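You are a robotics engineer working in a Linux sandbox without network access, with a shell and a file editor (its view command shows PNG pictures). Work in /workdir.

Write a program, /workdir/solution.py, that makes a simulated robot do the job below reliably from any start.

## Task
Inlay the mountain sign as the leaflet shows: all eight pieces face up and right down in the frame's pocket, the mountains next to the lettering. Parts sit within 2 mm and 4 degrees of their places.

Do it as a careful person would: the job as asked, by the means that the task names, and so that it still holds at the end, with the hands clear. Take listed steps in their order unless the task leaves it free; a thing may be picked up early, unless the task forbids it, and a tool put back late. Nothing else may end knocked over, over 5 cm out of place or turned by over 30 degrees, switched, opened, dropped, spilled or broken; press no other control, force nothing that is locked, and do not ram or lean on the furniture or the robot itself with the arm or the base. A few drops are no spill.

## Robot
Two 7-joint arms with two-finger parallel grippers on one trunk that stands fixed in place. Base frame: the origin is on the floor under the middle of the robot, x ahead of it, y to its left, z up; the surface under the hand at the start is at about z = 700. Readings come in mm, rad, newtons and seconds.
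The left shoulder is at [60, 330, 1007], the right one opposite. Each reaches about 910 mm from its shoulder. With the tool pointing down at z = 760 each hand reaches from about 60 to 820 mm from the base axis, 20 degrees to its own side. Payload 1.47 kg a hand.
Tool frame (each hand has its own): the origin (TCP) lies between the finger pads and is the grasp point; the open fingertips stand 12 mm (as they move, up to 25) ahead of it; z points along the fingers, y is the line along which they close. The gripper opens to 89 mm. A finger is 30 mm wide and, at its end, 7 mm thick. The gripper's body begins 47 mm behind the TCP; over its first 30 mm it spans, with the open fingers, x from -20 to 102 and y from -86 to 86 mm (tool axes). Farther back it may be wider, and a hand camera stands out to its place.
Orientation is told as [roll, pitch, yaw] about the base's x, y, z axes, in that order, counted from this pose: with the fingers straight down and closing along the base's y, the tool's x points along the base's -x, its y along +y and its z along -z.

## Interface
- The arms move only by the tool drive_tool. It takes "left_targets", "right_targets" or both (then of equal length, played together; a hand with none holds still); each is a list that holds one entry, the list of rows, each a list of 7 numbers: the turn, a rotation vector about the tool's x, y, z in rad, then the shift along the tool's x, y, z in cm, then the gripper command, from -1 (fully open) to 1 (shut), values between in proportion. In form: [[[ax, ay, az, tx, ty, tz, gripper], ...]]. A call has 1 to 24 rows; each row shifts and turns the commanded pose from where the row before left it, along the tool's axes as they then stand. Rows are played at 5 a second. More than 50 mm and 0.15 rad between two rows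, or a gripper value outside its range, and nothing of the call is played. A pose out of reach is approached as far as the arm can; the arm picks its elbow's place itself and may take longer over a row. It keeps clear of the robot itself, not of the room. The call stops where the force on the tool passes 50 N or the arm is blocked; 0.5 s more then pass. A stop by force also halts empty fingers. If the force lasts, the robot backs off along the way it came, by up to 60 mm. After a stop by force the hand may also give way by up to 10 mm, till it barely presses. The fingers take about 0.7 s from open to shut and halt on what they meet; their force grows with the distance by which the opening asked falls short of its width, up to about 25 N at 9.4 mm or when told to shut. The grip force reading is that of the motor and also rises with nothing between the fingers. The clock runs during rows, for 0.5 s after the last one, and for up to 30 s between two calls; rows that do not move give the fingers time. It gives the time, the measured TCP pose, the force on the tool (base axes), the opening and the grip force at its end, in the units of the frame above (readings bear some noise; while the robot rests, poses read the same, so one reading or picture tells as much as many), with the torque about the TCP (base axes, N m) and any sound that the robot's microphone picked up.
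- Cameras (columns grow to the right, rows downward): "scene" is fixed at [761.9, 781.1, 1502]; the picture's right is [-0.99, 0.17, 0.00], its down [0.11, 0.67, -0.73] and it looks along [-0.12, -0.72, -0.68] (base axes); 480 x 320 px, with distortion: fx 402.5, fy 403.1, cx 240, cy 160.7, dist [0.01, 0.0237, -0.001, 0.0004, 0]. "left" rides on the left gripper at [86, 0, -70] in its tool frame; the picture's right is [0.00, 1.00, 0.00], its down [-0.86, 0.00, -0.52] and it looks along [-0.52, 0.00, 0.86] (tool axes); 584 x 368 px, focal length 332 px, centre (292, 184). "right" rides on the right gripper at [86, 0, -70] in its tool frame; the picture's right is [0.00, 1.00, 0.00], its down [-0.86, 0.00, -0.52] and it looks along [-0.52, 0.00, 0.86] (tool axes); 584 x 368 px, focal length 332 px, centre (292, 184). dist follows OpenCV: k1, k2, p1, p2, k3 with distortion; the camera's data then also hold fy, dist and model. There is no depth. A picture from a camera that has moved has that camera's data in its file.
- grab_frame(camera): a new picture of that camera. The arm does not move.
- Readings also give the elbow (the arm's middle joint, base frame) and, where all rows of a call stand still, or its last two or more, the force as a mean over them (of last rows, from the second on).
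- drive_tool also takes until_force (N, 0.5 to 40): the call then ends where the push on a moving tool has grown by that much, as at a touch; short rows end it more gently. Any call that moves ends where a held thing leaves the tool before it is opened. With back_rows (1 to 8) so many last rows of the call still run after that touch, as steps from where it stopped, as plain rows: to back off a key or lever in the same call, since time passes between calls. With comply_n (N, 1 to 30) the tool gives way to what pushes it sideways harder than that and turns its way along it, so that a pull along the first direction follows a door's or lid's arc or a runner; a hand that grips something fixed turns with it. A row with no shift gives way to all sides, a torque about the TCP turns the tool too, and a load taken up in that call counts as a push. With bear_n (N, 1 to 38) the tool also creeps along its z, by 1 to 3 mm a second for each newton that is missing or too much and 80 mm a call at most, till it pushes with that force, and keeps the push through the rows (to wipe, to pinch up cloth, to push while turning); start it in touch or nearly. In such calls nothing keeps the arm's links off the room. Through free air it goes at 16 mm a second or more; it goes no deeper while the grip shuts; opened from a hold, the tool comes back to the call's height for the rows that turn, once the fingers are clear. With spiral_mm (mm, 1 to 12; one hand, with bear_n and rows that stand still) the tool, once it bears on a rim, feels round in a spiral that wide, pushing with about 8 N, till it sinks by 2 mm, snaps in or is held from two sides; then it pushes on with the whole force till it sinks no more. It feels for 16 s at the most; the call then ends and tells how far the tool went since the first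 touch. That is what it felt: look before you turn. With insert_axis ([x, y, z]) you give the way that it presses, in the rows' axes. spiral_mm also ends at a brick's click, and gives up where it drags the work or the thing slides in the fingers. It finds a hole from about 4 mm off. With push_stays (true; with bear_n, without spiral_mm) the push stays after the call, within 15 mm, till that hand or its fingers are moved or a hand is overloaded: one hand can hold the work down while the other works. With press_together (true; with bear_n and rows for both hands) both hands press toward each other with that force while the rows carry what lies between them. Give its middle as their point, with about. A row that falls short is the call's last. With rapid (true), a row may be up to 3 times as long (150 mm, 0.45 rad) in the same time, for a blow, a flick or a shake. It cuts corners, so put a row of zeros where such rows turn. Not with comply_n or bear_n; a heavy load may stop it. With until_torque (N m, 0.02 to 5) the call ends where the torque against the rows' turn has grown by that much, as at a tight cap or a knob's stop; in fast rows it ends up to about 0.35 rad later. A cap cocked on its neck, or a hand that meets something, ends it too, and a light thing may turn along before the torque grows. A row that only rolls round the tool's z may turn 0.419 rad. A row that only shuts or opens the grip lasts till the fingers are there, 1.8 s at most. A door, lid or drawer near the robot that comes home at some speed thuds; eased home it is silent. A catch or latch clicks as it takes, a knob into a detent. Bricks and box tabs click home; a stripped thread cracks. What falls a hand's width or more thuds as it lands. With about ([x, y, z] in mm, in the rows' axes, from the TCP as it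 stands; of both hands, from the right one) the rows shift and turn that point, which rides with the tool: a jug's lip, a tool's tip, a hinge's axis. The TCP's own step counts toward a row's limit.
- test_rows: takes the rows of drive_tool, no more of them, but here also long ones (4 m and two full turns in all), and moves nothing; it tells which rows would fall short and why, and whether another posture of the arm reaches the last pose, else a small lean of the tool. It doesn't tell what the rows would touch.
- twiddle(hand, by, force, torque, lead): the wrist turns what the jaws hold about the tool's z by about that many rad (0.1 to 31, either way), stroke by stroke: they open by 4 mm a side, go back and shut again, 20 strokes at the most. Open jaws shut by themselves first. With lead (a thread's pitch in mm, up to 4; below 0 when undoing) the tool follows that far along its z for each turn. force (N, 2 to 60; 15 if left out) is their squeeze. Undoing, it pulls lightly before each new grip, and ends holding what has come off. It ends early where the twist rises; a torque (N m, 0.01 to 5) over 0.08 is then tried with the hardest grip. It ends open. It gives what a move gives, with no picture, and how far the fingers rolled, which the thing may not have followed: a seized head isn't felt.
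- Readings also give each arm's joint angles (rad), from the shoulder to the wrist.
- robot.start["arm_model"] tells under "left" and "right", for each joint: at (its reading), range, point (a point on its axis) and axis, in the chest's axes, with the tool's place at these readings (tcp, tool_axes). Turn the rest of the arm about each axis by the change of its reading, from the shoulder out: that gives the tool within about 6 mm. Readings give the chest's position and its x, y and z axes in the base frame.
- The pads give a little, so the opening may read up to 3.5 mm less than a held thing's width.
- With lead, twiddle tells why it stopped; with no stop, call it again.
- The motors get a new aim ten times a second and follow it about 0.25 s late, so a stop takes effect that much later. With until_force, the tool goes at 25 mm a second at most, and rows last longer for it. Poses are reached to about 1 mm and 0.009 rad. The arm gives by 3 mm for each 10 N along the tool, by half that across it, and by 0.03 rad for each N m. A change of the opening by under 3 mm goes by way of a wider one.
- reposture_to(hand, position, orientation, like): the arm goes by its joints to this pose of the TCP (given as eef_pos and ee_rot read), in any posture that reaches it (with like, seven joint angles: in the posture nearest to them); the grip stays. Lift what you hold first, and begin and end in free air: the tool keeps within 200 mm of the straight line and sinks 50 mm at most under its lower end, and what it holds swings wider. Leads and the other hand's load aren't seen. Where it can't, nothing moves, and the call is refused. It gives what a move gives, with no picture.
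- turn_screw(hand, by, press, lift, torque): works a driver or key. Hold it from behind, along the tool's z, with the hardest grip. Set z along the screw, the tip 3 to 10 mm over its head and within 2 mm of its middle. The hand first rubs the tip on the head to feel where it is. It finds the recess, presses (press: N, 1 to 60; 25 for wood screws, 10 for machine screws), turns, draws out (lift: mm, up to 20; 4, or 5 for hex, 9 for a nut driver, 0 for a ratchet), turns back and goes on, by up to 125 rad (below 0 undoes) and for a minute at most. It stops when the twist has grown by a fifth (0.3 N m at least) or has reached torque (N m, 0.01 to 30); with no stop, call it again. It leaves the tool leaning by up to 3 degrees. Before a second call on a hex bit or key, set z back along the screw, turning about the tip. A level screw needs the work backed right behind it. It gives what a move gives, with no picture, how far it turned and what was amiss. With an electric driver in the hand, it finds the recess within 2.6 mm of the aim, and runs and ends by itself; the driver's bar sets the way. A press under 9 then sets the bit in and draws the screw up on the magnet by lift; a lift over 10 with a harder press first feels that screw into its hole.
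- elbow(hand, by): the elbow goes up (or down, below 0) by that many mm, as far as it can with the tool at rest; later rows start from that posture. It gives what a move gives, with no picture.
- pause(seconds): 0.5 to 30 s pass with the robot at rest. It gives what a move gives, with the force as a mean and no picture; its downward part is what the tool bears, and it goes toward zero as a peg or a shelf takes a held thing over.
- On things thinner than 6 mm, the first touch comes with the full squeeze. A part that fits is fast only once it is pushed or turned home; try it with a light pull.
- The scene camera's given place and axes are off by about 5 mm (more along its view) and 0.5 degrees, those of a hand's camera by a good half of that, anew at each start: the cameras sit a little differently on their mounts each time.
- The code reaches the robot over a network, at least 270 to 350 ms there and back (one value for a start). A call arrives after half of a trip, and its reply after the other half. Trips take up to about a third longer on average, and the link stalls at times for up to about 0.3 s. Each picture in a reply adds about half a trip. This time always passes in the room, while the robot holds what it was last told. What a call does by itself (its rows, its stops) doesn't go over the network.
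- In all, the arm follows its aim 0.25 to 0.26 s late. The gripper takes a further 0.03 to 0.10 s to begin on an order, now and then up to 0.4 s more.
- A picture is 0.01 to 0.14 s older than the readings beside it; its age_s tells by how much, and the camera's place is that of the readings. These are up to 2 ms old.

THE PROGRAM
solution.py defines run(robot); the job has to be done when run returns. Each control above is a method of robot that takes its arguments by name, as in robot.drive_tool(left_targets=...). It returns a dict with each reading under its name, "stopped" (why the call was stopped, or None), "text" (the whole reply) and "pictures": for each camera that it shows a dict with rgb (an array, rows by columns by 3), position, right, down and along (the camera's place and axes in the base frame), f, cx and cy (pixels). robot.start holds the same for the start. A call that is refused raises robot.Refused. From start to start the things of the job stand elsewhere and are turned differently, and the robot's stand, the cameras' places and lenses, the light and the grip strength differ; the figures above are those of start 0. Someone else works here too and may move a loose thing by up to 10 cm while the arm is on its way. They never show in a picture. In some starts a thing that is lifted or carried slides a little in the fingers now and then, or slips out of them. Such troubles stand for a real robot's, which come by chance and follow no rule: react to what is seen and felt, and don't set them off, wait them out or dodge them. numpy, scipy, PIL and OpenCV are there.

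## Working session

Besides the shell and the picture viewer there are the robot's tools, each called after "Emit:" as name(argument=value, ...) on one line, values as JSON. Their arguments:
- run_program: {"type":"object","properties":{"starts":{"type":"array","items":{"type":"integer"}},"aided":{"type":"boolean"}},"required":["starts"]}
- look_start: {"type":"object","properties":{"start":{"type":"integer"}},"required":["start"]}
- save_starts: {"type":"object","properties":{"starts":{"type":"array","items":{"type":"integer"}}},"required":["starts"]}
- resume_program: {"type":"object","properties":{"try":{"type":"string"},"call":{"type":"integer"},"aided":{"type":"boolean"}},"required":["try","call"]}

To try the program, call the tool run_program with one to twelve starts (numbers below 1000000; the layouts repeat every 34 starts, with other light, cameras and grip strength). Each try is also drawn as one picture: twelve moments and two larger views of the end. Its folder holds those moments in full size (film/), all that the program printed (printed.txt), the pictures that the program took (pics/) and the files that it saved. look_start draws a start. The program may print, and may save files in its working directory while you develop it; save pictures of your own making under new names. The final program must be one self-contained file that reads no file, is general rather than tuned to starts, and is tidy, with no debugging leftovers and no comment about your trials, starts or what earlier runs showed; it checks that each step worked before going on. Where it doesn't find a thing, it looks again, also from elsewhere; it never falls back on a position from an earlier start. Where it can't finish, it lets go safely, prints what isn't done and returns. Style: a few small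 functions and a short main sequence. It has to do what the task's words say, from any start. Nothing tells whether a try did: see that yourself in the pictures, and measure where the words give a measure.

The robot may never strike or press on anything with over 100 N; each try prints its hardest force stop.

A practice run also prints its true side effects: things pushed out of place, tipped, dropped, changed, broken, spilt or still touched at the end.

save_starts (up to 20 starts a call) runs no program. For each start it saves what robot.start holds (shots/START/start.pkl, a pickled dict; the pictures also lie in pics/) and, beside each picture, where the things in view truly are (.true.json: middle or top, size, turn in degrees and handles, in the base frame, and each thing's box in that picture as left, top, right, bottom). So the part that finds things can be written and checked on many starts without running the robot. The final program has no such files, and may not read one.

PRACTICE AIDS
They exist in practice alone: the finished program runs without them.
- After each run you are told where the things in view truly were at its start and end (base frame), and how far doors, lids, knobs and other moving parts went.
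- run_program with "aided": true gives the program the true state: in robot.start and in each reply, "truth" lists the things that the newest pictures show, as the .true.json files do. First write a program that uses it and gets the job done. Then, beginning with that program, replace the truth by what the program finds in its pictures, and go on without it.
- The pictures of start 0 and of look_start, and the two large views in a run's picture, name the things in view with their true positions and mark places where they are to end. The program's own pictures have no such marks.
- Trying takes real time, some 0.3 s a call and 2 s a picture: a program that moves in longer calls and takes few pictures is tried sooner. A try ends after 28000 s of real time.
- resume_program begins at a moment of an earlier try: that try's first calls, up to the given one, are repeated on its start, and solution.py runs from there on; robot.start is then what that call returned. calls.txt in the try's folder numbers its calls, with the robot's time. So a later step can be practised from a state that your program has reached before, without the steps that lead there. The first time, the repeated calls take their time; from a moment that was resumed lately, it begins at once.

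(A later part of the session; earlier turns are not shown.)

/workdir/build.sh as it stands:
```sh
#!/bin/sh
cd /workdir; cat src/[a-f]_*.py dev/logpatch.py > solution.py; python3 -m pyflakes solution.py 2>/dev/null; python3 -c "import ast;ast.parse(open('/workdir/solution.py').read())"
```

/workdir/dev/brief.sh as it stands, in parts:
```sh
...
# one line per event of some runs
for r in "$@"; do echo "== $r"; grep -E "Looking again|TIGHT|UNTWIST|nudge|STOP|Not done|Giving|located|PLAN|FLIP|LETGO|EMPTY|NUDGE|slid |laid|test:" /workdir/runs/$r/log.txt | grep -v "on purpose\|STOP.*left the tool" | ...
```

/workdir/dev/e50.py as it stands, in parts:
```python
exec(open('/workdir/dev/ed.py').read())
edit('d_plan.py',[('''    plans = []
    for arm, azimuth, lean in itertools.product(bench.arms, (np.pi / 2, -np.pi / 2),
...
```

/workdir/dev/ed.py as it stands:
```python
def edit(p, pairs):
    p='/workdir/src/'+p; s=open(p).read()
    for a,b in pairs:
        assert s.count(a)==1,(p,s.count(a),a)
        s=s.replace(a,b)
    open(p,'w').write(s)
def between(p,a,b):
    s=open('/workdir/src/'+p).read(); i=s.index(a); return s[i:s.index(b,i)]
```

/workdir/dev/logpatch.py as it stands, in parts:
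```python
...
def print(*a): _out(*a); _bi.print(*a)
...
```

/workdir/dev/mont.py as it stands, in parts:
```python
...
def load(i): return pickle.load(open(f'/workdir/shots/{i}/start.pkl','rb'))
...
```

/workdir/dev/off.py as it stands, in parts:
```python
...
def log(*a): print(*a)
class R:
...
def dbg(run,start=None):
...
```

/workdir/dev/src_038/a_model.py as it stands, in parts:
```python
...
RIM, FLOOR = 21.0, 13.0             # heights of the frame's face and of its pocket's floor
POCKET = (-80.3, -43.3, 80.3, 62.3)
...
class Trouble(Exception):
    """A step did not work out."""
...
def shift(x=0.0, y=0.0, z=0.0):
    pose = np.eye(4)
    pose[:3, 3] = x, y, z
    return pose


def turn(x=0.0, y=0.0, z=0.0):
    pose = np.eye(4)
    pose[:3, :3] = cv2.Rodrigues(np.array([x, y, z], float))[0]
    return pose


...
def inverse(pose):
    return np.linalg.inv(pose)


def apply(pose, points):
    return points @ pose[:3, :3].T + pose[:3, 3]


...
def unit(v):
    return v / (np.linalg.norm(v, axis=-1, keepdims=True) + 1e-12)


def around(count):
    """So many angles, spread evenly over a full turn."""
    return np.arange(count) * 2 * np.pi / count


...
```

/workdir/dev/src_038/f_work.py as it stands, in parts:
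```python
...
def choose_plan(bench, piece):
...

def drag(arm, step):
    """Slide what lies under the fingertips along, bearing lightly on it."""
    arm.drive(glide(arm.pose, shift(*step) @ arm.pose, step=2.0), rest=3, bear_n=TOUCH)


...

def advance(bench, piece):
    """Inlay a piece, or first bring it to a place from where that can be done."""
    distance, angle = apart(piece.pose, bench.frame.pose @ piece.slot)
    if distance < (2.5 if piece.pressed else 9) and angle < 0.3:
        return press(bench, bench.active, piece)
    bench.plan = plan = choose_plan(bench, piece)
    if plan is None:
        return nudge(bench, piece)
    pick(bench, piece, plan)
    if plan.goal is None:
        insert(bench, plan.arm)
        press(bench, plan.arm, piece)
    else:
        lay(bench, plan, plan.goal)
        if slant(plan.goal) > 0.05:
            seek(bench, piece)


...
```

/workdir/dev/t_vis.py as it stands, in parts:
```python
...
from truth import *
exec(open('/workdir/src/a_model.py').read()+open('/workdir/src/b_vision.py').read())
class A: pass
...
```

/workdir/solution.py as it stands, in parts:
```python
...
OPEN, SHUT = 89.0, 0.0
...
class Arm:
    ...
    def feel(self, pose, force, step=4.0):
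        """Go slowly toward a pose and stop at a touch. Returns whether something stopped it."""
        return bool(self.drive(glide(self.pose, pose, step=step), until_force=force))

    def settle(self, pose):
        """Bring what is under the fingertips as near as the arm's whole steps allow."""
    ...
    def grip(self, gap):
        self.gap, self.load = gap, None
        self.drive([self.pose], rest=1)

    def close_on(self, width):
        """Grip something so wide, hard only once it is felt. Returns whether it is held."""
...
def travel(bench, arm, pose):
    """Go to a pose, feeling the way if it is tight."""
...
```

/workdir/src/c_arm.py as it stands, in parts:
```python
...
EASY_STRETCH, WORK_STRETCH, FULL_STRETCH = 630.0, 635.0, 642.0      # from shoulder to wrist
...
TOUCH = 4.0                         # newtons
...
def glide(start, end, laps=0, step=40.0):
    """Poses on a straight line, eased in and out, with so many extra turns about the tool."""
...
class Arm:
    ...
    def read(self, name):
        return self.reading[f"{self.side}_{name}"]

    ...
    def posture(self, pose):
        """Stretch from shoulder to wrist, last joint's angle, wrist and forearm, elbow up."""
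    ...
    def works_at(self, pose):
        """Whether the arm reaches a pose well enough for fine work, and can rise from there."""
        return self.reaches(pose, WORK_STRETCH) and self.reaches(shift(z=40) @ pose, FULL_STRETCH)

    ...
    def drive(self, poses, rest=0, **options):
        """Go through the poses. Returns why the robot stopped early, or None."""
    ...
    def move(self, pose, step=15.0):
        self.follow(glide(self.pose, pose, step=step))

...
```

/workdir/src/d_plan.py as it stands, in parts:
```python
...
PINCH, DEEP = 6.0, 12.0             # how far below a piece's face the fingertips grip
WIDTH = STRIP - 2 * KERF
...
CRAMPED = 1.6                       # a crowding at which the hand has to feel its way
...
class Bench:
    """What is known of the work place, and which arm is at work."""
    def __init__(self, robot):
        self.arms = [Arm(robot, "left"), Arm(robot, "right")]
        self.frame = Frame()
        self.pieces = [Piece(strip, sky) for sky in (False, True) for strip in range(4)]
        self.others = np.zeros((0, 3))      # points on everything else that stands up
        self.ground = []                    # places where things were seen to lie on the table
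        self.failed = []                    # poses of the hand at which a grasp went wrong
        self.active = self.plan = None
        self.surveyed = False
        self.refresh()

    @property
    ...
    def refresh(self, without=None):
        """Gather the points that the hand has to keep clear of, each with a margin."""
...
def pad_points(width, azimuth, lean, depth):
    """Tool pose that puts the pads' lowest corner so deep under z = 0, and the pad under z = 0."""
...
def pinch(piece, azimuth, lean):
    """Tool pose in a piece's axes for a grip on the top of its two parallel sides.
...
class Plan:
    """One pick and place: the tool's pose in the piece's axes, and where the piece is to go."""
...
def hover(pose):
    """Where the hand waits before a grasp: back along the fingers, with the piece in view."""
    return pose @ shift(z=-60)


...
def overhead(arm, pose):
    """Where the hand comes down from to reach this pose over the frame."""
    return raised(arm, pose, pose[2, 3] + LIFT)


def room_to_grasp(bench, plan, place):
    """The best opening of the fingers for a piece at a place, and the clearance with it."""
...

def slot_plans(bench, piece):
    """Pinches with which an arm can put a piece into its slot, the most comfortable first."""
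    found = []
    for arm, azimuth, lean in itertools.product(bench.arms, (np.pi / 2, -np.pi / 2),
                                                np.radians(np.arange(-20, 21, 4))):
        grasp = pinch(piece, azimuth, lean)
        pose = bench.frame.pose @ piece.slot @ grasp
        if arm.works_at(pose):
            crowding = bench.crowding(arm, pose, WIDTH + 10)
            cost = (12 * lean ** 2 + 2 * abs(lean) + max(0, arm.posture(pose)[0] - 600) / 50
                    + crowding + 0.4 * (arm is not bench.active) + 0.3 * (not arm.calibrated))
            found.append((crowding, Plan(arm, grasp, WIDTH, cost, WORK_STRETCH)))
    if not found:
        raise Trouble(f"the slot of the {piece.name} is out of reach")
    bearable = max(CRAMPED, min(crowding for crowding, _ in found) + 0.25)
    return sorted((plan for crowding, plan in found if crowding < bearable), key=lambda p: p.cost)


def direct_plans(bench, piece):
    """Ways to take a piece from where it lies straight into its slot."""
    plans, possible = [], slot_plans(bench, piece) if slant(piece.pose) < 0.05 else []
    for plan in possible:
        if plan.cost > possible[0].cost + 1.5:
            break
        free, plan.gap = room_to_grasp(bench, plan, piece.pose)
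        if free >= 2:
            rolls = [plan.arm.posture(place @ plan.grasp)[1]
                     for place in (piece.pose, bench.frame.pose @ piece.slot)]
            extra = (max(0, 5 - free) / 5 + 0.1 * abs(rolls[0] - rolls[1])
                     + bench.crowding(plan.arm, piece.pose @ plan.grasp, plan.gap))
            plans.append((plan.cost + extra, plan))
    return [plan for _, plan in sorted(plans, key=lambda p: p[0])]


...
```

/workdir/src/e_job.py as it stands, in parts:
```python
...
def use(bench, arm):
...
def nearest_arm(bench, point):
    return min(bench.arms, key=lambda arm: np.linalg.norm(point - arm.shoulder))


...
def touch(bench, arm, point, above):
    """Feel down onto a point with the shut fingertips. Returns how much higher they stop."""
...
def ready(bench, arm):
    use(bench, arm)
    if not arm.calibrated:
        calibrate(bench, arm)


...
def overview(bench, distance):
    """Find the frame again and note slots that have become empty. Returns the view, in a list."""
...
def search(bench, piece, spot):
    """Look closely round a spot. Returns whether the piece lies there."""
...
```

```bash
cd /workdir; cat > dev/e51.py <<'E'
exec(open('/workdir/dev/ed.py').read())
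old=between('d_plan.py','def slot_plans(','def direct_plans(')
new='''def slot_pinches(bench, piece, frame):
    """Plans that reach a piece's slot with the frame at this pose, each after its crowding."""
    for lean, arm, azimuth in itertools.product(sorted(np.radians(np.arange(-20, 21, 4)), key=abs),
                                                bench.arms, (np.pi / 2, -np.pi / 2)):
        grasp = pinch(piece, azimuth, lean)
        pose = frame @ piece.slot @ grasp
        if arm.works_at(pose):
            crowding = bench.crowding(arm, pose, WIDTH + 10)
            cost = (12 * lean ** 2 + 2 * abs(lean) + max(0, arm.posture(pose)[0] - 600) / 50
                    + crowding + 0.4 * (arm is not bench.active) + 0.3 * (not arm.calibrated))
            yield crowding, Plan(arm, grasp, WIDTH, cost, WORK_STRETCH)


def slot_plans(bench, piece):
    """Pinches with which an arm can put a piece into its slot, the most comfortable first."""
    found = list(slot_pinches(bench, piece, bench.frame.pose))
    if not found:
        raise Trouble(f"the slot of the {piece.name} is out of reach")
    bearable = max(CRAMPED, min(crowding for crowding, _ in found) + 0.25)
    return sorted((plan for crowding, plan in found if crowding < bearable), key=lambda p: p.cost)


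def frame_slide(bench):
    """The least slide of the frame that makes each open slot handy, or None if none is of use."""
    def serves(step):
        frame = shift(*step) @ bench.frame.pose
        return all(any(crowding < CRAMPED for crowding, _ in slot_pinches(bench, piece, frame))
                   for piece in loose)

    def cost(step):
        in_the_way = body.query(things - step, distance_upper_bound=6)[0] < 6
        return np.linalg.norm(step) + in_the_way.sum()

    loose = [piece for piece in bench.pieces if not piece.inlaid]
    if serves(np.zeros(3)):
        return None
    body = cKDTree(apply(bench.frame.pose, bench.frame.skin))
    things = np.concatenate([bench.others, *(apply(piece.pose, piece.skin)
                                             for piece in loose if piece.pose is not None)])
    steps = [turn(z=angle)[:3, 0] * far for angle in around(16) for far in range(20, 121, 10)]
    return next((step for step in sorted(steps, key=cost)
                 if serves(step - 10 * unit(step)) and serves(step)), None)


'''
edit('d_plan.py',[(old,new),('''        self.surveyed = False
''','''        self.surveyed = False
        self.slides = 0                     # how often the frame has been drawn to another place
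''')])
edit('f_work.py',[('''def drag(arm, step):
    """Slide what lies under the fingertips along, bearing lightly on it."""
    arm.drive(glide(arm.pose, shift(*step) @ arm.pose, step=2.0), rest=3, bear_n=TOUCH)
''','''def drag(arm, step, force=TOUCH):
    """Slide what lies under the fingertips along, bearing lightly on it."""
    arm.drive(glide(arm.pose, shift(*step) @ arm.pose, step=2.0), rest=3, bear_n=force)
'''),('''def advance(bench, piece):
''','''def draw_frame(bench, step):
    """Slide the frame by its lettered side, and see where it has come to."""
    arm = nearest_arm(bench, bench.frame.pose[:3, 3])
    ready(bench, arm)
    bench.refresh()
    bench.slides += 1
    along = 60 * unit(step) @ bench.frame.pose[:3, 0]
    log("DRAW", step, bench.frame.pose)
    if abs(touch(bench, arm, apply(bench.frame.pose, np.array([along, -64, RIM])), 20)) < 5:
        drag(arm, step, 3 * TOUCH)
        log("drawn", arm.read("wrist_force"), arm.reading["stopped"])
        bench.frame.pose = shift(*step) @ bench.frame.pose
    arm.move(overhead(arm, arm.pose))
    overview(bench, 300)


def advance(bench, piece):
'''),('''    bench.plan = plan = choose_plan(bench, piece)
''','''    step = frame_slide(bench) if bench.slides < 4 else None
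    if step is not None:
        return draw_frame(bench, step)
    bench.plan = plan = choose_plan(bench, piece)
''')])
E
python3 dev/e51.py; ./build.sh; sed -i 's/Looking again|TIGHT/Looking again|DRAW|TIGHT/' dev/brief.sh; cat > dev/t44.py <<'E'
exec(open('/workdir/dev/off.py').read())
import os
for run in sorted(glob.glob('/workdir/runs/039_*'))[-12:]:
    run=os.path.basename(run)
    d=pickle.load(open(f'/workdir/runs/{run}/dbg.pkl','rb'))
    i=int(run.split('start')[-1]); b=Bench(R(i%34))
    b.frame.pose=d['poses'][0]; b.others=d['others']; b.active=b.arms[1]; b.refresh()
    t=time.time(); s=frame_slide(b); print(run,b.frame.pose[:2,3],s,round(time.time()-t,1))
    F=b.frame.pose
    out=[]
    for ang in (0,-1,1):
        b.frame.pose=shift(*turn(z=ang)[:3,0]*70)@F; b.refresh()
        t=time.time(); s=frame_slide(b); out.append((None if s is None else np.round(s[:2]),round(time.time()-t,1)))
    print('    ',out)
E
python3 dev/t44.py; cat dev/main_resume.py
```

```text
039_start107 [613.95  -6.31] None 0.0
     [(None, 0.0), (array([-8., 18.]), 0.3), (None, 0.0)]
039_start108 [ 620.49 -171.13] None 0.0
     [(array([-21.,  21.]), 0.3), (array([-35.,  35.]), 0.5), (None, 0.0)]
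039_start109 [631.03 -83.39] None 0.0
     [(array([-28.,  11.]), 0.3), (array([-19.,  46.]), 0.5), (None, 0.0)]
039_start111 [627.24 -25.37] None 0.0
     [(array([-28.,  11.]), 0.4), (array([-15.,  37.]), 0.7), (None, 0.0)]
039_start113 [ 675.98 -133.5 ] None 0.0
     [(array([-60.,   0.]), 0.8), (array([-42.,  42.]), 0.4), (array([-50.,   0.]), 1.9)]
039_start114 [ 627.6  -162.36] None 0.0
     [(array([-21.,  21.]), 0.4), (array([-35.,  35.]), 0.6), (None, 0.0)]
039_start115 [ 665.42 -126.36] None 0.0
     [(array([-46., -19.]), 0.8), (array([-15.,  37.]), 0.5), (array([-35.,  35.]), 2.0)]
039_start116 [ 593.35 -128.35] None 0.0
     [(None, 0.0), (array([-15.,  37.]), 0.3), (None, 0.0)]
039_start117 [588.83 -92.41] None 0.0
     [(None, 0.0), (array([ 0., 20.]), 0.3), (None, 0.0)]
039_start118 [ 617.36 -115.76] None 0.0
     [(None, 0.0), (None, 0.1), (None, 0.0)]
039_start119 [ 710.3  -105.83] [-30.   0.   0.] 1.0
     [(array([-100.,    0.]), 1.9), (array([-55.,  23.]), 0.7), (array([-57.,  57.]), 2.5)]
039_start91 [574.28 -89.32] None 0.0
     [(array([-21.,  21.]), 0.4), (array([-42.,  42.]), 1.8), (array([-8., 18.]), 0.3)]

_run3=run
def run(robot):
    pics={s: robot.grab_frame(camera=s)["pictures"][s] for s in ("left","right")}
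    robot.start["pictures"]=pics
    _run3(robot)
```

Emit:
run_program(starts=[119])

```text
start 119: the program ran to its end; ended at 654 s after 375 calls; force stops 0; side effects: none; picture: runs/040_start119/film.png
truly, at the start (base frame, mm): maple sign frame middle [647.0, -112.0, 710.0], turned -133.0 degrees; brown mountain piece middle [560.0, -246.0, 712.0], turned -108.0 degrees; blue sky piece middle [455.0, -144.0, 709.0], turned -110.0 degrees; red mountain piece middle [631.0, 91.0, 712.0], turned -145.0 degrees; blue sky piece middle [717.0, 187.0, 709.0], turned -114.0 degrees; brown mountain piece middle [477.0, -29.0, 712.0], turned -121.0 degrees; blue sky piece middle [763.0, 18.0, 709.0], turned -132.0 degrees; red mountain piece middle [851.0, -50.0, 712.0], turned -146.0 degrees; blue sky piece middle [562.0, 0.0, 709.0], turned -146.0 degrees
truly, at the end (base frame, mm): maple sign frame middle [646.0, -111.0, 710.0], turned -134.0 degrees; brown mountain piece middle [683.0, -63.0, 725.0], turned -134.0 degrees; blue sky piece middle [706.0, -85.0, 722.0], turned -134.0 degrees; red mountain piece middle [655.0, -91.0, 725.0], turned -134.0 degrees; blue sky piece middle [683.0, -118.0, 722.0], turned -134.0 degrees; brown mountain piece middle [625.0, -117.0, 725.0], turned -134.0 degrees; blue sky piece middle [656.0, -147.0, 722.0], turned -134.0 degrees; red mountain piece middle [597.0, -146.0, 725.0], turned -134.0 degrees; blue sky piece middle [622.0, -170.0, 722.0], turned -134.0 degrees
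```

```bash
cd /workdir; sed -n 80,92p runs/039_start119/calls.txt | cut -c1-140; ./build.sh; cat dev/main_resume.py >> solution.py
```

```text
80 111.7 s drive_tool
81 112.0 s grab_frame
82 115.0 s drive_tool
83 119.2 s drive_tool
84 121.4 s drive_tool
85 124.2 s drive_tool
86 124.5 s grab_frame
87 125.0 s grab_frame
88 128.8 s drive_tool
89 132.6 s drive_tool
90 134.0 s elbow
91 134.3 s test_rows
92 137.1 s drive_tool
```

Emit:
resume_program(try="039_start119", call=89)

```text
start 119: the program ran to its end; ended at 979 s after 416 calls; force stops 0; side effects: none; picture: runs/041_start119/film.png
truly, at the start (base frame, mm): maple sign frame middle [647.0, -112.0, 710.0], turned -133.0 degrees; brown mountain piece middle [560.0, -246.0, 712.0], turned -108.0 degrees; blue sky piece middle [455.0, -144.0, 709.0], turned -110.0 degrees; red mountain piece middle [631.0, 91.0, 712.0], turned -145.0 degrees; blue sky piece middle [717.0, 187.0, 709.0], turned -114.0 degrees; brown mountain piece middle [477.0, -29.0, 712.0], turned -121.0 degrees; blue sky piece middle [763.0, 18.0, 709.0], turned -132.0 degrees; red mountain piece middle [851.0, -50.0, 712.0], turned -146.0 degrees; blue sky piece middle [562.0, 0.0, 709.0], turned -146.0 degrees
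truly, at the end (base frame, mm): maple sign frame middle [709.0, -107.0, 710.0], turned -134.0 degrees; brown mountain piece middle [747.0, -59.0, 725.0], turned -134.0 degrees; blue sky piece middle [455.0, -144.0, 709.0], turned -110.0 degrees; red mountain piece middle [721.0, -89.0, 725.0], turned -134.0 degrees; blue sky piece middle [717.0, 187.0, 709.0], turned -114.0 degrees; brown mountain piece middle [689.0, -113.0, 725.0], turned -134.0 degrees; blue sky piece middle [763.0, 18.0, 709.0], turned -132.0 degrees; red mountain piece middle [661.0, -143.0, 725.0], turned -134.0 degrees; blue sky piece middle [562.0, 0.0, 709.0], turned -146.0 degrees
Looking again: the right arm fell short.
Looking again: the right arm fell short.
Looking again: the right arm fell short.
Looking again: the right arm fell short.
Looking again: the slot of the blue sky piece 1 is out of reach.
Looking again: the slot of the blue sky piece 1 is out of reach.
Looking again: the slot of the blue sky piece 1 is out of reach.
Looking again: the slot of the blue sky piece 1 is out of reach.
Looking again: the slot of the blue sky piece 1 is out of reach.
Looking again: the slot of the blue sky piece 1 is out of reach.
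Looking again: the slot of the blue sky piece 1 is out of reach.
Looking again: the slot of the blue sky piece 1 is out of reach.
Looking again: the slot of the blue sky piece 1 is out of reach.
Looking again: the slot of the blue sky piece 1 is out of reach.
Giving up: too many tries.
Not done: the blue sky piece 1 is not inlaid.
Not done: the blue sky piece 2 is not inlaid.
Not done: the blue sky piece 3 is not inlaid.
Not done: the blue sky piece 4 is not inlaid.
```

```bash
cd /workdir; grep -A8 -E "DRAW" runs/041_start119/log.txt | cut -c1-220 | head -50
```

```text
[80 248s] DRAW [-30.   0.   0.] <709.5 -106.5 699.3 yaw -134.3 tilt 0.0,-0.0>
[82 272s] touched 0.10 [-0.70 0.40 0.20] stopped in row 15 (right hand): the force on the tool changed by as mu
[83 276s] drawn [6.90 0.40 13.00] None
Looking again: the right arm fell short.
[87 284s]   at right <630.8 -17.3 953.7 az -60.2 z 0.01,0.00> stretch 605 roll -1.59/-1.54 q [ 0.4  0.7  0.2  1.1 -0.1  1.3 -1.5]
[88 284s] frame [0.98 0.70 0.00 0.00] <709.4 -106.6 699.3 yaw -134.3 tilt 0.0,-0.0>
[90 290s]   at right <562.7 -231.7 894.9 az -134.9 z 0.14,0.14> stretch 415 roll -0.75/-0.76 q [ 0.2  0.1 -0.   2.2  0.2  0.7 -0.8]
[93 294s]   at right <498.2 -190.0 879.7 az -45.1 z 0.10,-0.10> stretch 387 roll -1.87/-1.86 q [ 0.3  0.   0.1  2.3 -0.2  0.8 -1.9]
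[97 298s]     rank 2.91 2.91 2.91 2.91
--
[97 298s] DRAW [-30.   0.   0.] <709.4 -106.6 699.3 yaw -134.3 tilt 0.0,-0.0>
[98 311s]   at right <635.6 -89.4 766.5 az -6.5 z -0.00,0.00> stretch 548 roll -2.64/-2.60 q [ 0.3  0.8  0.1  1.5 -0.1  0.8 -2.6]
[99 314s] touched 0.10 [0.30 -0.30 1.00] stopped in row 14 (right hand): the force on the tool changed by as mu
[100 319s] drawn [5.80 -1.00 11.60] None
Looking again: the right arm fell short.
[105 327s] frame [0.93 0.00 0.00] <709.3 -106.8 699.3 yaw -134.3 tilt 0.0,-0.0>
[107 333s]   at right <565.3 -232.5 896.7 az -135.0 z 0.14,0.14> stretch 417 roll -0.76/-0.79 q [ 0.3  0.1 -0.2  2.2  0.2  0.7 -0.8]
[110 338s]   at right <497.0 -189.8 879.3 az -45.1 z 0.10,-0.11> stretch 387 roll -1.87/-1.86 q [ 0.4  0.  -0.   2.3 -0.2  0.8 -1.9]
[114 341s]     rank 2.85 2.85 2.85 2.85
--
[114 341s] DRAW [-30.   0.   0.] <709.3 -106.8 699.3 yaw -134.3 tilt 0.0,-0.0>
[115 353s]   at right <633.9 -96.6 765.8 az -7.0 z -0.00,-0.00> stretch 544 roll -2.63/-2.67 q [ 0.4  0.8 -0.1  1.6  0.1  0.8 -2.7]
[116 357s] touched 0.00 [0.60 -0.50 1.50] stopped in row 14 (right hand): the force on the tool changed by as mu
[117 362s] drawn [7.20 -1.70 11.90] None
Looking again: the right arm fell short.
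[121 370s]   at right <574.7 -104.5 951.5 az -0.1 z 0.00,0.00> stretch 522 roll -2.73/-2.73 q [ 0.4  0.3  0.   1.7  0.   1.1 -2.7]
[122 370s] frame [0.92 0.00 0.00 0.00] <709.2 -106.7 699.3 yaw -134.3 tilt -0.0,0.0>
[124 376s]   at right <567.0 -234.3 900.3 az -134.6 z 0.14,0.14> stretch 421 roll -0.76/-0.79 q [ 0.4  0.1 -0.2  2.1  0.2  0.7 -0.8]
[127 381s]   at right <497.0 -190.3 878.3 az -45.3 z 0.11,-0.10> stretch 384 roll -1.86/-1.85 q [ 0.4  0.  -0.1  2.3 -0.2  0.8 -1.9]
--
[131 384s] DRAW [-30.   0.   0.] <709.2 -106.7 699.3 yaw -134.3 tilt -0.0,0.0>
[132 399s]   at right <637.6 -92.6 764.9 az -6.8 z -0.00,0.00> stretch 549 roll -2.64/-2.67 q [ 0.4  0.8 -0.1  1.5  0.1  0.8 -2.7]
[133 403s] touched -0.10 [-0.40 -0.40 0.50] stopped in row 14 (right hand): the force on the tool changed by as mu
[134 408s] drawn [5.70 0.20 11.00] None
Looking again: the right arm fell short.
[139 416s] frame [0.92 0.68 0.00 0.00] <709.2 -106.4 699.3 yaw -134.3 tilt -0.0,-0.0>
[141 422s]   at right <566.3 -237.1 895.7 az -134.8 z 0.14,0.14> stretch 419 roll -0.77/-0.81 q [ 0.4  0.1 -0.2  2.1  0.2  0.7 -0.8]
[144 427s]   at right <496.6 -188.3 879.1 az -45.2 z 0.11,-0.11> stretch 385 roll -1.85/-1.85 q [ 0.4  0.  -0.1  2.3 -0.2  0.8 -1.8]
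[148 430s]     rank 2.80 2.80 2.80 2.80
```

```bash
cd /workdir; sed -n 166,176p runs/041_start119/calls.txt; grep -l "nudge \|slid [0-9-]" runs/03*/log.txt runs/0[23]*/printed.txt 2>/dev/null | head -20; for f in $(grep -l "nudge " runs/0[23]*/log.txt runs/0[23]*/printed.txt 2>/dev/null | head -6); do echo == $f; grep -A12 "nudge " $f | grep -E "nudge|Looking|located|touched" | cut -c1-150 | head -8; done; cat src/[a-f]_*.py > solution.py; cat >> solution.py <<'E'
def log(*a): pass
def run(robot):
    robot.start["pictures"]={s: robot.grab_frame(camera=s)["pictures"][s] for s in ("left","right")}
    arm=Arm(robot,"right"); arm.gap=SHUT
    def show(t): print(t,np.round(arm.read("eef_pos"),1),np.round(arm.read("ee_rot"),3),arm.read("wrist_force"),arm.reading.get("stopped"))
    show("start")
    drag(arm,np.array([-30.,0,0]),12); show("dragged"); print(arm.reading["text"][:600])
    goal=overhead(arm,arm.pose); print(goal[:3,3])
    arm.drive(glide(arm.pose,goal,step=15),rest=2); show("up")
E
```

```text
166 235.5 s test_rows
167 238.7 s drive_tool
168 239.0 s grab_frame
169 242.3 s drive_tool
170 246.1 s drive_tool
171 248.3 s drive_tool
172 267.9 s drive_tool
173 271.6 s drive_tool
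174 276.4 s drive_tool
175 278.6 s drive_tool
176 281.5 s drive_tool
runs/037_start85/log.txt
runs/038_start78/log.txt
runs/028_start35/printed.txt
runs/028_start37/printed.txt
runs/028_start38/printed.txt
runs/028_start40/printed.txt
runs/028_start41/printed.txt
runs/029_start35/printed.txt
runs/029_start41/printed.txt
runs/029_start43/printed.txt
runs/029_start46/printed.txt
runs/030_start43/printed.txt
runs/030_start48/printed.txt
runs/030_start49/printed.txt
runs/030_start50/printed.txt
== runs/038_start78/log.txt
[215 397s] nudge red mountain piece 4 [ -2.24 -15.84]
[217 422s] touched -7.78 [-0.10 0.50 -0.40] None
[231 444s] located red mountain piece 4 2.75 0.79 <737.7 503.7 699.5 yaw -106.3 tilt -0.0,-0.0> <-240.6 75.9 -13.0 yaw -10.4 tilt -0.0,0.0>
== runs/028_start35/printed.txt
[129 236s] nudge red mountain piece 2 [0. 0.]
[132 245s] touched 0.18 [-0.50 0.80 0.50] stopped in row 13 (left hand): the force on the tool changed by as muc
[146 267s] located red mountain piece 2 2.68 0.76 <616.4 13.0 699.2 yaw -156.7 tilt -0.0,-0.0> <-132.2 -198.3 -13.0 yaw -15.8 tilt -0.0,0.0>
[282 560s] nudge red mountain piece 4 [-27.72  11.48]
[285 577s] touched 0.06 [-0.20 0.90 0.50] stopped in row 12 (right hand): the force on the tool changed by as mu
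[299 604s] located red mountain piece 4 2.68 0.76 <776.4 -170.3 699.3 yaw -144.9 tilt -0.0,0.0> <-219.9 51.7 -13.0 yaw -3.9 tilt -0.0,0.0>
[316 643s] nudge red mountain piece 4 [-27.72 -11.48]
Looking again: no room for the fingertips.
== runs/028_start37/printed.txt
[166 356s] nudge brown mountain piece 3 [0. 0.]
[168 362s] touched 0.10 [-0.30 0.20 -1.40] stopped in row 12 (right hand): the force on the tool changed by as mu
[182 383s] located brown mountain piece 3 2.92 1.00 <504.1 -3.8 699.3 yaw -119.2 tilt -0.0,-0.0> <-7.3 -144.2 -13.0 yaw 12.7 tilt -0.0,0.0>
[219 464s] nudge red mountain piece 4 [-15.   0.]
Looking again: no room for the fingertips.
[228 482s] located red mountain piece 4 2.84 0.87 <793.0 1.5 699.3 yaw -154.2 tilt 0.0,-0.0> <-240.8 72.2 -13.0 yaw -22.5 tilt -0.0,0.0>
[293 626s] nudge blue sky piece 2 [0. 0.]
[295 633s] touched -0.29 [-0.30 -0.70 0.10] stopped in row 11 (left hand): the force on the tool changed by as muc
== runs/028_start38/printed.txt
[84 128s] nudge brown mountain piece 1 [0. 0.]
[86 153s] touched -0.00 [-0.60 -0.40 0.20] stopped in row 12 (right hand): the force on the tool changed by as mu
[100 176s] located brown mountain piece 1 2.85 0.91 <452.9 -153.7 699.3 yaw -120.9 tilt 0.0,-0.0> <251.3 -28.7 -13.0 yaw 29.9 tilt 0.0,0.0>
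[143 286s] nudge red mountain piece 2 [0. 0.]
[145 294s] touched 0.00 [0.50 -0.70 0.20] stopped in row 14 (left hand): the force on the tool changed by as muc
[159 317s] located red mountain piece 2 2.98 0.99 <605.4 173.9 699.3 yaw -139.4 tilt -0.0,-0.0> <-78.0 -242.9 -13.0 yaw 11.2 tilt 0.0,0.0>
[219 462s] nudge red mountain piece 4 [0. 0.]
Looking again: no room for the fingertips.
== runs/028_start40/printed.txt
[133 255s] nudge red mountain piece 2 [0. 0.]
[135 262s] touched 0.30 [0.40 0.20 1.40] stopped in row 12 (left hand): the force on the tool changed by as muc
[149 284s] located red mountain piece 2 2.70 0.75 <608.4 62.4 699.1 yaw -132.5 tilt -0.0,-0.0> <-128.1 -129.3 -13.0 yaw -3.7 tilt -0.0,-0.0>
[174 347s] nudge brown mountain piece 3 [-10.   0.]
[177 354s] touched 0.22 [0.10 1.10 0.60] stopped in row 11 (right hand): the force on the tool changed by as mu
[191 375s] located brown mountain piece 3 2.83 0.86 <474.0 -33.4 699.2 yaw -159.4 tilt 0.0,0.0> <-12.8 -171.5 -13.0 yaw -30.8 tilt -0.0,-0.0>
[371 797s] nudge blue sky piece 2 [0. 0.]
[373 805s] touched 0.27 [-0.30 0.00 0.20] stopped in row 13 (left hand): the force on the tool changed by as muc
== runs/028_start41/printed.txt
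[97 166s] nudge brown mountain piece 1 [-7.65 18.48]
[99 187s] touched -0.12 [0.20 -0.20 -0.50] stopped in row 12 (right hand): the force on the tool changed by as mu
[113 210s] located brown mountain piece 1 2.60 0.77 <535.0 -210.4 699.4 yaw -129.9 tilt 0.0,0.0> <216.9 8.2 -13.0 yaw -5.5 tilt -0.0,0.0>
[268 550s] nudge red mountain piece 4 [ -5.74 -13.86]
[270 556s] touched -10.32 [-0.30 -0.10 -0.10] None
[283 581s] located red mountain piece 4 2.72 0.79 <787.1 -31.5 699.5 yaw -122.3 tilt -0.0,0.0> <-187.9 117.1 -13.0 yaw 2.0 tilt -0.0,0.0>
[351 737s] nudge blue sky piece 1 [0. 0.]
[353 744s] touched -0.15 [0.00 0.00 1.00] stopped in row 12 (right hand): the force on the tool changed by as mu
```

Emit:
resume_program(try="041_start119", call=173)

```text
start 119: the program ran to its end; ended at 280 s after 4 calls; force stops 0; side effects: none; picture: runs/042_start119/film.png
truly, at the start (base frame, mm): maple sign frame middle [647.0, -112.0, 710.0], turned -133.0 degrees; brown mountain piece middle [560.0, -246.0, 712.0], turned -108.0 degrees; blue sky piece middle [455.0, -144.0, 709.0], turned -110.0 degrees; red mountain piece middle [631.0, 91.0, 712.0], turned -145.0 degrees; blue sky piece middle [717.0, 187.0, 709.0], turned -114.0 degrees; brown mountain piece middle [477.0, -29.0, 712.0], turned -121.0 degrees; blue sky piece middle [763.0, 18.0, 709.0], turned -132.0 degrees; red mountain piece middle [851.0, -50.0, 712.0], turned -146.0 degrees; blue sky piece middle [562.0, 0.0, 709.0], turned -146.0 degrees
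truly, at the end (base frame, mm): maple sign frame middle [709.0, -107.0, 710.0], turned -134.0 degrees; brown mountain piece middle [560.0, -246.0, 712.0], turned -108.0 degrees; blue sky piece middle [455.0, -144.0, 709.0], turned -110.0 degrees; red mountain piece middle [631.0, 91.0, 712.0], turned -145.0 degrees; blue sky piece middle [717.0, 187.0, 709.0], turned -114.0 degrees; brown mountain piece middle [477.0, -29.0, 712.0], turned -121.0 degrees; blue sky piece middle [763.0, 18.0, 709.0], turned -132.0 degrees; red mountain piece middle [851.0, -50.0, 712.0], turned -146.0 degrees; blue sky piece middle [562.0, 0.0, 709.0], turned -146.0 degrees; cast cap lifter middle [816.0, 147.0, 711.0], turned -121.0 degrees; cast cap lifter middle [907.0, 210.0, 711.0], turned -133.0 degrees
start [633.3 -93.6 745.3] [ 0.     0.004 -1.169] [-0.8, 0.5, 0.6] stopped in row 15 (right hand): the force on the tool changed by as much as was asked; the commanded pose now lies on the row's line, as far along as the tool got
dragged [612.6 -94.8 745.2] [ 0.019 -0.005 -1.173] [6.4, -1.2, 10.9] None
clock: 277.4
left_eef_pos: [309.8, 345.8, 1041.6]
left_ee_rot: [0.0, -0.003, 0.524]
left_wrist_force: [-0.2, -0.4, 0.9]
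left_mean force: [0.04, -0.05, 0.11]
left_wrist_torque: [0.02, -0.05, 0.01]
left_finger_gap: 88.8
left_grip_force: 0.1
left_joint angles: [0.232, -0.827, -0.195, 2.482, -0.147, 1.475, -2.506]
left_elbow: [-113.2, 382.6, 1241.2]
right_eef_pos: [612.6, -94.8, 745.2]
right_ee_rot: [0.019, -0.005, -1.173]
right_wrist_force: [6.4, -1.2, 10.9]
right_mean force: [6.26, -1.09, 11.44]
right_wrist_torque: [-0.06, -0.12, 0.02]
right_finger_gap: 0.2
right_grip_force: 22.8
right_joint ang
[612.6 -94.8 778.2]
up [604.1 -94.4 766.9] [-0.003  0.002 -1.168] [1.1, 0.6, -0.7] None
```

```bash
cd /workdir; for f in runs/028_start35 runs/028_start40 runs/028_start41 runs/029_start35 runs/029_start41 runs/029_start43 runs/029_start46 runs/030_start43 runs/030_start48 runs/030_start49 runs/030_start50; do python3 - $f <<'E'
import sys,re
L=open(sys.argv[1]+'/printed.txt').read().split('\n')
last={}
for k,l in enumerate(L):
    m=re.search(r'(found|located) (\w+ \w+ piece \d)[^<]*<(\S+) (\S+)',l)
    if m:
        n=m[2]; p=(float(m[3]),float(m[4]))
        if n in last and last[n][1] and m[1]=='located': print(sys.argv[1],n,'asked',last[n][1],'moved',round(p[0]-last[n][0][0],1),round(p[1]-last[n][0][1],1))
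        last[n]=(p,None)
    m=re.search(r'nudge (\w+ \w+ piece \d) (.*)',l)
    if m and m[1] in last and '0. 0.]' not in m[2] and 'touched' in ''.join(L[k:k+5]): last[m[1]]=(last[m[1]][0],m[2]+[x for x in L[k:k+5] if 'touched' in x][0].split('touched')[1][:7])
E
done; grep -B3 -A6 "slid [0-9-]" runs/037_start85/log.txt | cut -c1-200
```

```text
runs/028_start35 red mountain piece 4 asked [-27.72  11.48] 0.06 [ moved -28.9 11.2
runs/028_start40 brown mountain piece 3 asked [-10.   0.] 0.22 [ moved -7.2 0.2
runs/028_start40 blue sky piece 4 asked [-3.54  3.54] -0.45  moved -1.0 1.7
runs/028_start40 blue sky piece 4 asked [0. 5.] -0.96  moved 0.3 0.8
runs/028_start40 blue sky piece 4 asked [0. 5.] -1.19  moved 0.1 -0.1
runs/028_start40 blue sky piece 4 asked [0. 5.] -1.13  moved 0.4 -0.1
runs/028_start40 blue sky piece 4 asked [0. 5.] -0.88  moved 0.2 0.2
runs/028_start40 blue sky piece 4 asked [0. 5.] -1.28  moved 0.0 0.4
runs/028_start40 blue sky piece 4 asked [5. 0.] -1.26  moved 1.3 0.7
runs/028_start40 blue sky piece 4 asked [-4.62  1.91] -1.33  moved 0.6 0.2
runs/028_start41 brown mountain piece 1 asked [-7.65 18.48] -0.12  moved -5.9 17.2
runs/028_start41 red mountain piece 4 asked [ -5.74 -13.86] -10.32 moved 15.4 -68.7
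runs/028_start41 blue sky piece 4 asked [-1.91  4.62] -0.62  moved -0.3 0.7
runs/028_start41 blue sky piece 4 asked [0. 5.] -1.15  moved 1.4 0.8
runs/028_start41 blue sky piece 4 asked [-1.91  4.62] -1.32  moved 0.5 0.4
runs/028_start41 blue sky piece 4 asked [0. 5.] -2.07  moved 0.8 0.8
runs/028_start41 blue sky piece 4 asked [-1.91  4.62] -1.20  moved 0.5 0.3
runs/028_start41 blue sky piece 4 asked [-1.91  4.62] -1.24  moved -0.3 -0.2
runs/028_start41 blue sky piece 4 asked [-1.91  4.62] -1.57  moved 0.4 -0.7
runs/029_start35 brown mountain piece 1 asked [3.54 3.54] -0.20  moved 3.8 2.6
runs/029_start35 blue sky piece 1 asked [5. 0.] -0.25  moved 5.3 0.2
runs/029_start41 red mountain piece 4 asked [-10.61 -10.61] -0.31  moved -8.7 -11.9
runs/029_start43 brown mountain piece 3 asked [5. 0.] -0.10  moved 3.9 -2.1
runs/029_start46 brown mountain piece 1 asked [-4.62  1.91] 0.20 [ moved -3.4 2.4
runs/030_start43 brown mountain piece 3 asked [ 32.34 -13.39] -0.01  moved 31.0 -13.1
runs/030_start43 blue sky piece 4 asked [-12.4  -10.11] -0.15  moved -9.1 -7.5
runs/030_start48 red mountain piece 4 asked [-10.65 -11.94] -1.36  moved -1.6 -3.4
runs/030_start48 red mountain piece 4 asked [-11.73 -10.88] 0.00 [ moved -4.1 -5.4
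runs/030_start48 blue sky piece 4 asked [-11.3  -11.32] -0.46  moved -7.5 -7.7
runs/030_start49 red mountain piece 4 asked [ -8.96 -13.25] -0.62  moved -3.0 -8.0
runs/030_start49 blue sky piece 4 asked [-10.91 -11.7 ] -0.80  moved -4.8 -6.3
runs/030_start50 blue sky piece 4 asked [-12.73  -9.69] 0.17 [ moved -7.5 -5.1
runs/030_start50 blue sky piece 4 asked [-11.37 -11.26] -1.50  moved -5.8 -4.0
[252 516s] found blue sky piece 2 0.86 <721.3 183.0 699.4 yaw -114.5 tilt -0.0,0.0>
[252 516s] found blue sky piece 1 0.86 <463.9 -144.4 699.4 yaw -109.6 tilt 0.0,-0.0>
[254 544s] touched -0.06 [0.60 -0.40 0.30] stopped in row 13 (right hand): the force on the tool changed by as mu
[255 546s] slid -0.06 -0.26 [0.00 -1.20 3.70]
Looking again: the red mountain piece 2 is not seen to be right home.
[258 552s]   at right <593.8 -205.4 955.6 az 60.3 z 0.00,0.00> stretch 510 roll 2.32/2.35 q [ 0.1  0.3  0.1  1.7 -0.   1.1  2.3]
[259 552s] frame [0.88 0.88 0.00 0.00 0.00 0.00] <646.7 -111.7 699.4 yaw -133.0 tilt 0.0,-0.0>
[261 558s]   at right <675.5 -100.1 899.9 az 150.0 z 0.17,-0.10> stretch 568 roll 1.02/1.15 q [ 0.2  0.6  0.3  1.4 -0.4  1.1  1.1]
[264 562s]   at right <653.4 -175.4 879.2 az 90.0 z 0.00,0.15> stretch 541 roll 1.69/1.80 q [-0.   0.6  0.3  1.6 -0.   1.   1.8]
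[268 566s]     rank 2.84 2.84 2.84 2.84
```

```bash
cd /workdir; cat > dev/e52.py <<'E'
exec(open('/workdir/dev/ed.py').read())
edit('d_plan.py',[('''def direct_plans(''','''def rim_plans(bench, goal):
    """Grips on the frame's rim by which it can be slid to a goal, the most comfortable first."""
    plans, (left, _, right, top) = [], POCKET
    spots = [(left - LEDGE / 2, 36, np.pi / 2), (right + LEDGE / 2, 36, np.pi / 2),
             *((x, top + LEDGE / 2, 0) for x in (-55, 0, 55))]
    for (x, y, azimuth), flip, lean, arm in itertools.product(
            spots, (0, np.pi), np.radians(np.arange(-30, 31, 10)), bench.arms):
        pose, pad = pad_points(LEDGE, azimuth + flip, lean, PINCH - 1)
        grasp = shift(x - pad[:, 0].mean(), y - pad[:, 1].mean(), RIM) @ pose
        plan = Plan(arm, grasp, LEDGE, 3 * abs(lean), WORK_STRETCH, goal)
        free, plan.gap = room_to_grasp(bench, plan, bench.frame.pose)
        if free >= 3 and arm.works_at(goal @ grasp):
            plan.cost += 0.4 * (arm is not bench.active) + sum(
                bench.crowding(arm, place @ grasp, plan.gap) for place in (bench.frame.pose, goal))
            plans.append(plan)
    return sorted(plans, key=lambda p: p.cost)


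def direct_plans(''')])
edit('a_model.py',[('''RIDGE = ''','''LEDGE = 17.7                        # the width of the frame's three narrow sides
RIDGE = ''')])
old=between('f_work.py','def draw_frame(','def advance(')
new='''def draw_frame(bench, step):
    """Take the frame by its rim, slide it by a step, and see where it has come to."""
    bench.slides += 1
    bench.refresh(without=bench.frame)
    plans = rim_plans(bench, shift(*step) @ bench.frame.pose)
    if not plans:
        raise Trouble("there is no room to take hold of the frame")
    plan, arm = plans[0], plans[0].arm
    bench.refresh()
    ready(bench, arm)
    arm.gap, pose = plan.gap, bench.frame.pose @ plan.grasp
    log("DRAW", step, bench.frame.pose, arm.side, plan.cost, plan.gap, plan.grasp)
    bench.failed.append(pose)           # until the rim is held
    travel(bench, arm, hover(pose))
    if not arm.feel(pose, TOUCH):
        arm.settle(pose)
        if arm.close_on(plan.width):
            bench.failed.pop()
            held = inverse(bench.frame.pose) @ arm.pose
            arm.feel(shift(*step) @ arm.pose, 3 * TOUCH, step=3.0)
            log("drawn", arm.pose, arm.read("wrist_force"), arm.reading["stopped"])
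            bench.frame.pose[:2, 3] = (arm.pose @ inverse(held))[:2, 3]
        arm.grip(plan.gap)
    arm.move(hover(arm.pose))
    overview(bench, 300)


'''
edit('f_work.py',[(old,new),('''def drag(arm, step, force=TOUCH):''','''def drag(arm, step):'''),('bear_n=force)','bear_n=TOUCH)')])
E
python3 dev/e52.py; ./build.sh; cat > dev/t45.py <<'E'
exec(open('/workdir/dev/off.py').read())
import os
for run in sorted(glob.glob('/workdir/runs/039_*'))[-12:]:
    run=os.path.basename(run)
    d=pickle.load(open(f'/workdir/runs/{run}/dbg.pkl','rb'))
    i=int(run.split('start')[-1]); b=Bench(R(i%34))
    b.frame.pose=d['poses'][0]; b.others=d['others']; b.active=b.arms[1]; b.refresh()
    F=b.frame.pose
    out=[]
    for ang in (0,-1,1):
      for n in (0,7):
        for k,p in enumerate(b.pieces): p.inlaid=k<n; p.pose=None
        b.frame.pose=shift(*turn(z=ang)[:3,0]*70)@F; b.refresh()
        s=frame_slide(b)
        if s is not None:
            b.refresh(without=b.frame)
            P=rim_plans(b,shift(*s)@b.frame.pose)
            out.append(f"{ang},{n}: {len(P)}"+(f" {P[0].arm.side[0]} {P[0].cost:.1f} {np.round(P[0].grasp[:2,3])}" if P else ""))
    print(run,' | '.join(out))
E
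python3 dev/t45.py; cat dev/main_resume.py >> solution.py
```

```text
039_start107 -1,0: 6 r 1.5 [89. 37.]
039_start108 0,0: 7 r 1.0 [-89.  37.] | 0,7: 0 | -1,0: 8 r 0.4 [-89.  36.] | -1,7: 0
039_start109 0,0: 1 r 3.5 [-53.  71.] | 0,7: 0 | -1,0: 6 r 0.5 [-89.  37.] | -1,7: 0
039_start111 0,0: 12 r 0.3 [89. 36.] | -1,0: 0 | -1,7: 0
039_start113 0,0: 0 | 0,7: 0 | -1,0: 0 | -1,7: 0 | 1,0: 22 r 0.0 [89. 36.]
039_start114 0,0: 2 r 1.6 [-89.  34.] | 0,7: 0 | -1,0: 8 r 0.2 [-89.  36.] | -1,7: 0
039_start115 0,0: 10 r 1.9 [89. 37.] | -1,0: 0 | -1,7: 0 | 1,0: 22 r 0.0 [89. 36.]
039_start116 -1,0: 8 r 1.0 [-89.  36.] | -1,7: 0
039_start117 -1,0: 10 r 0.0 [-89.  36.] | -1,7: 2 r 2.9 [89. 34.]
039_start118 
039_start119 0,0: 0 | -1,0: 0 | -1,7: 0 | 1,0: 16 r 0.0 [89. 36.]
039_start91 0,0: 0 | 0,7: 0 | -1,0: 11 r 0.5 [-89.  36.] | -1,7: 0 | 1,0: 30 r 0.0 [89. 36.]
```

Emit:
resume_program(try="039_start119", call=89)

```text
start 119: the program ran to its end; ended at 1028 s after 482 calls; force stops 0; side effects: none; picture: runs/043_start119/film.png
truly, at the start (base frame, mm): maple sign frame middle [647.0, -112.0, 710.0], turned -133.0 degrees; brown mountain piece middle [560.0, -246.0, 712.0], turned -108.0 degrees; blue sky piece middle [455.0, -144.0, 709.0], turned -110.0 degrees; red mountain piece middle [631.0, 91.0, 712.0], turned -145.0 degrees; blue sky piece middle [717.0, 187.0, 709.0], turned -114.0 degrees; brown mountain piece middle [477.0, -29.0, 712.0], turned -121.0 degrees; blue sky piece middle [763.0, 18.0, 709.0], turned -132.0 degrees; red mountain piece middle [851.0, -50.0, 712.0], turned -146.0 degrees; blue sky piece middle [562.0, 0.0, 709.0], turned -146.0 degrees
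truly, at the end (base frame, mm): maple sign frame middle [686.0, -99.0, 710.0], turned -133.0 degrees; brown mountain piece middle [722.0, -50.0, 725.0], turned -133.0 degrees; blue sky piece middle [746.0, -72.0, 722.0], turned -133.0 degrees; red mountain piece middle [695.0, -80.0, 725.0], turned -133.0 degrees; blue sky piece middle [723.0, -106.0, 722.0], turned -133.0 degrees; brown mountain piece middle [665.0, -106.0, 725.0], turned -133.0 degrees; blue sky piece middle [696.0, -135.0, 722.0], turned -133.0 degrees; red mountain piece middle [638.0, -135.0, 725.0], turned -133.0 degrees; blue sky piece middle [663.0, -158.0, 722.0], turned -133.0 degrees
Looking again: the blue sky piece 2 slipped out of the fingers.
Looking again: the blue sky piece 3 slipped out of the fingers.
```

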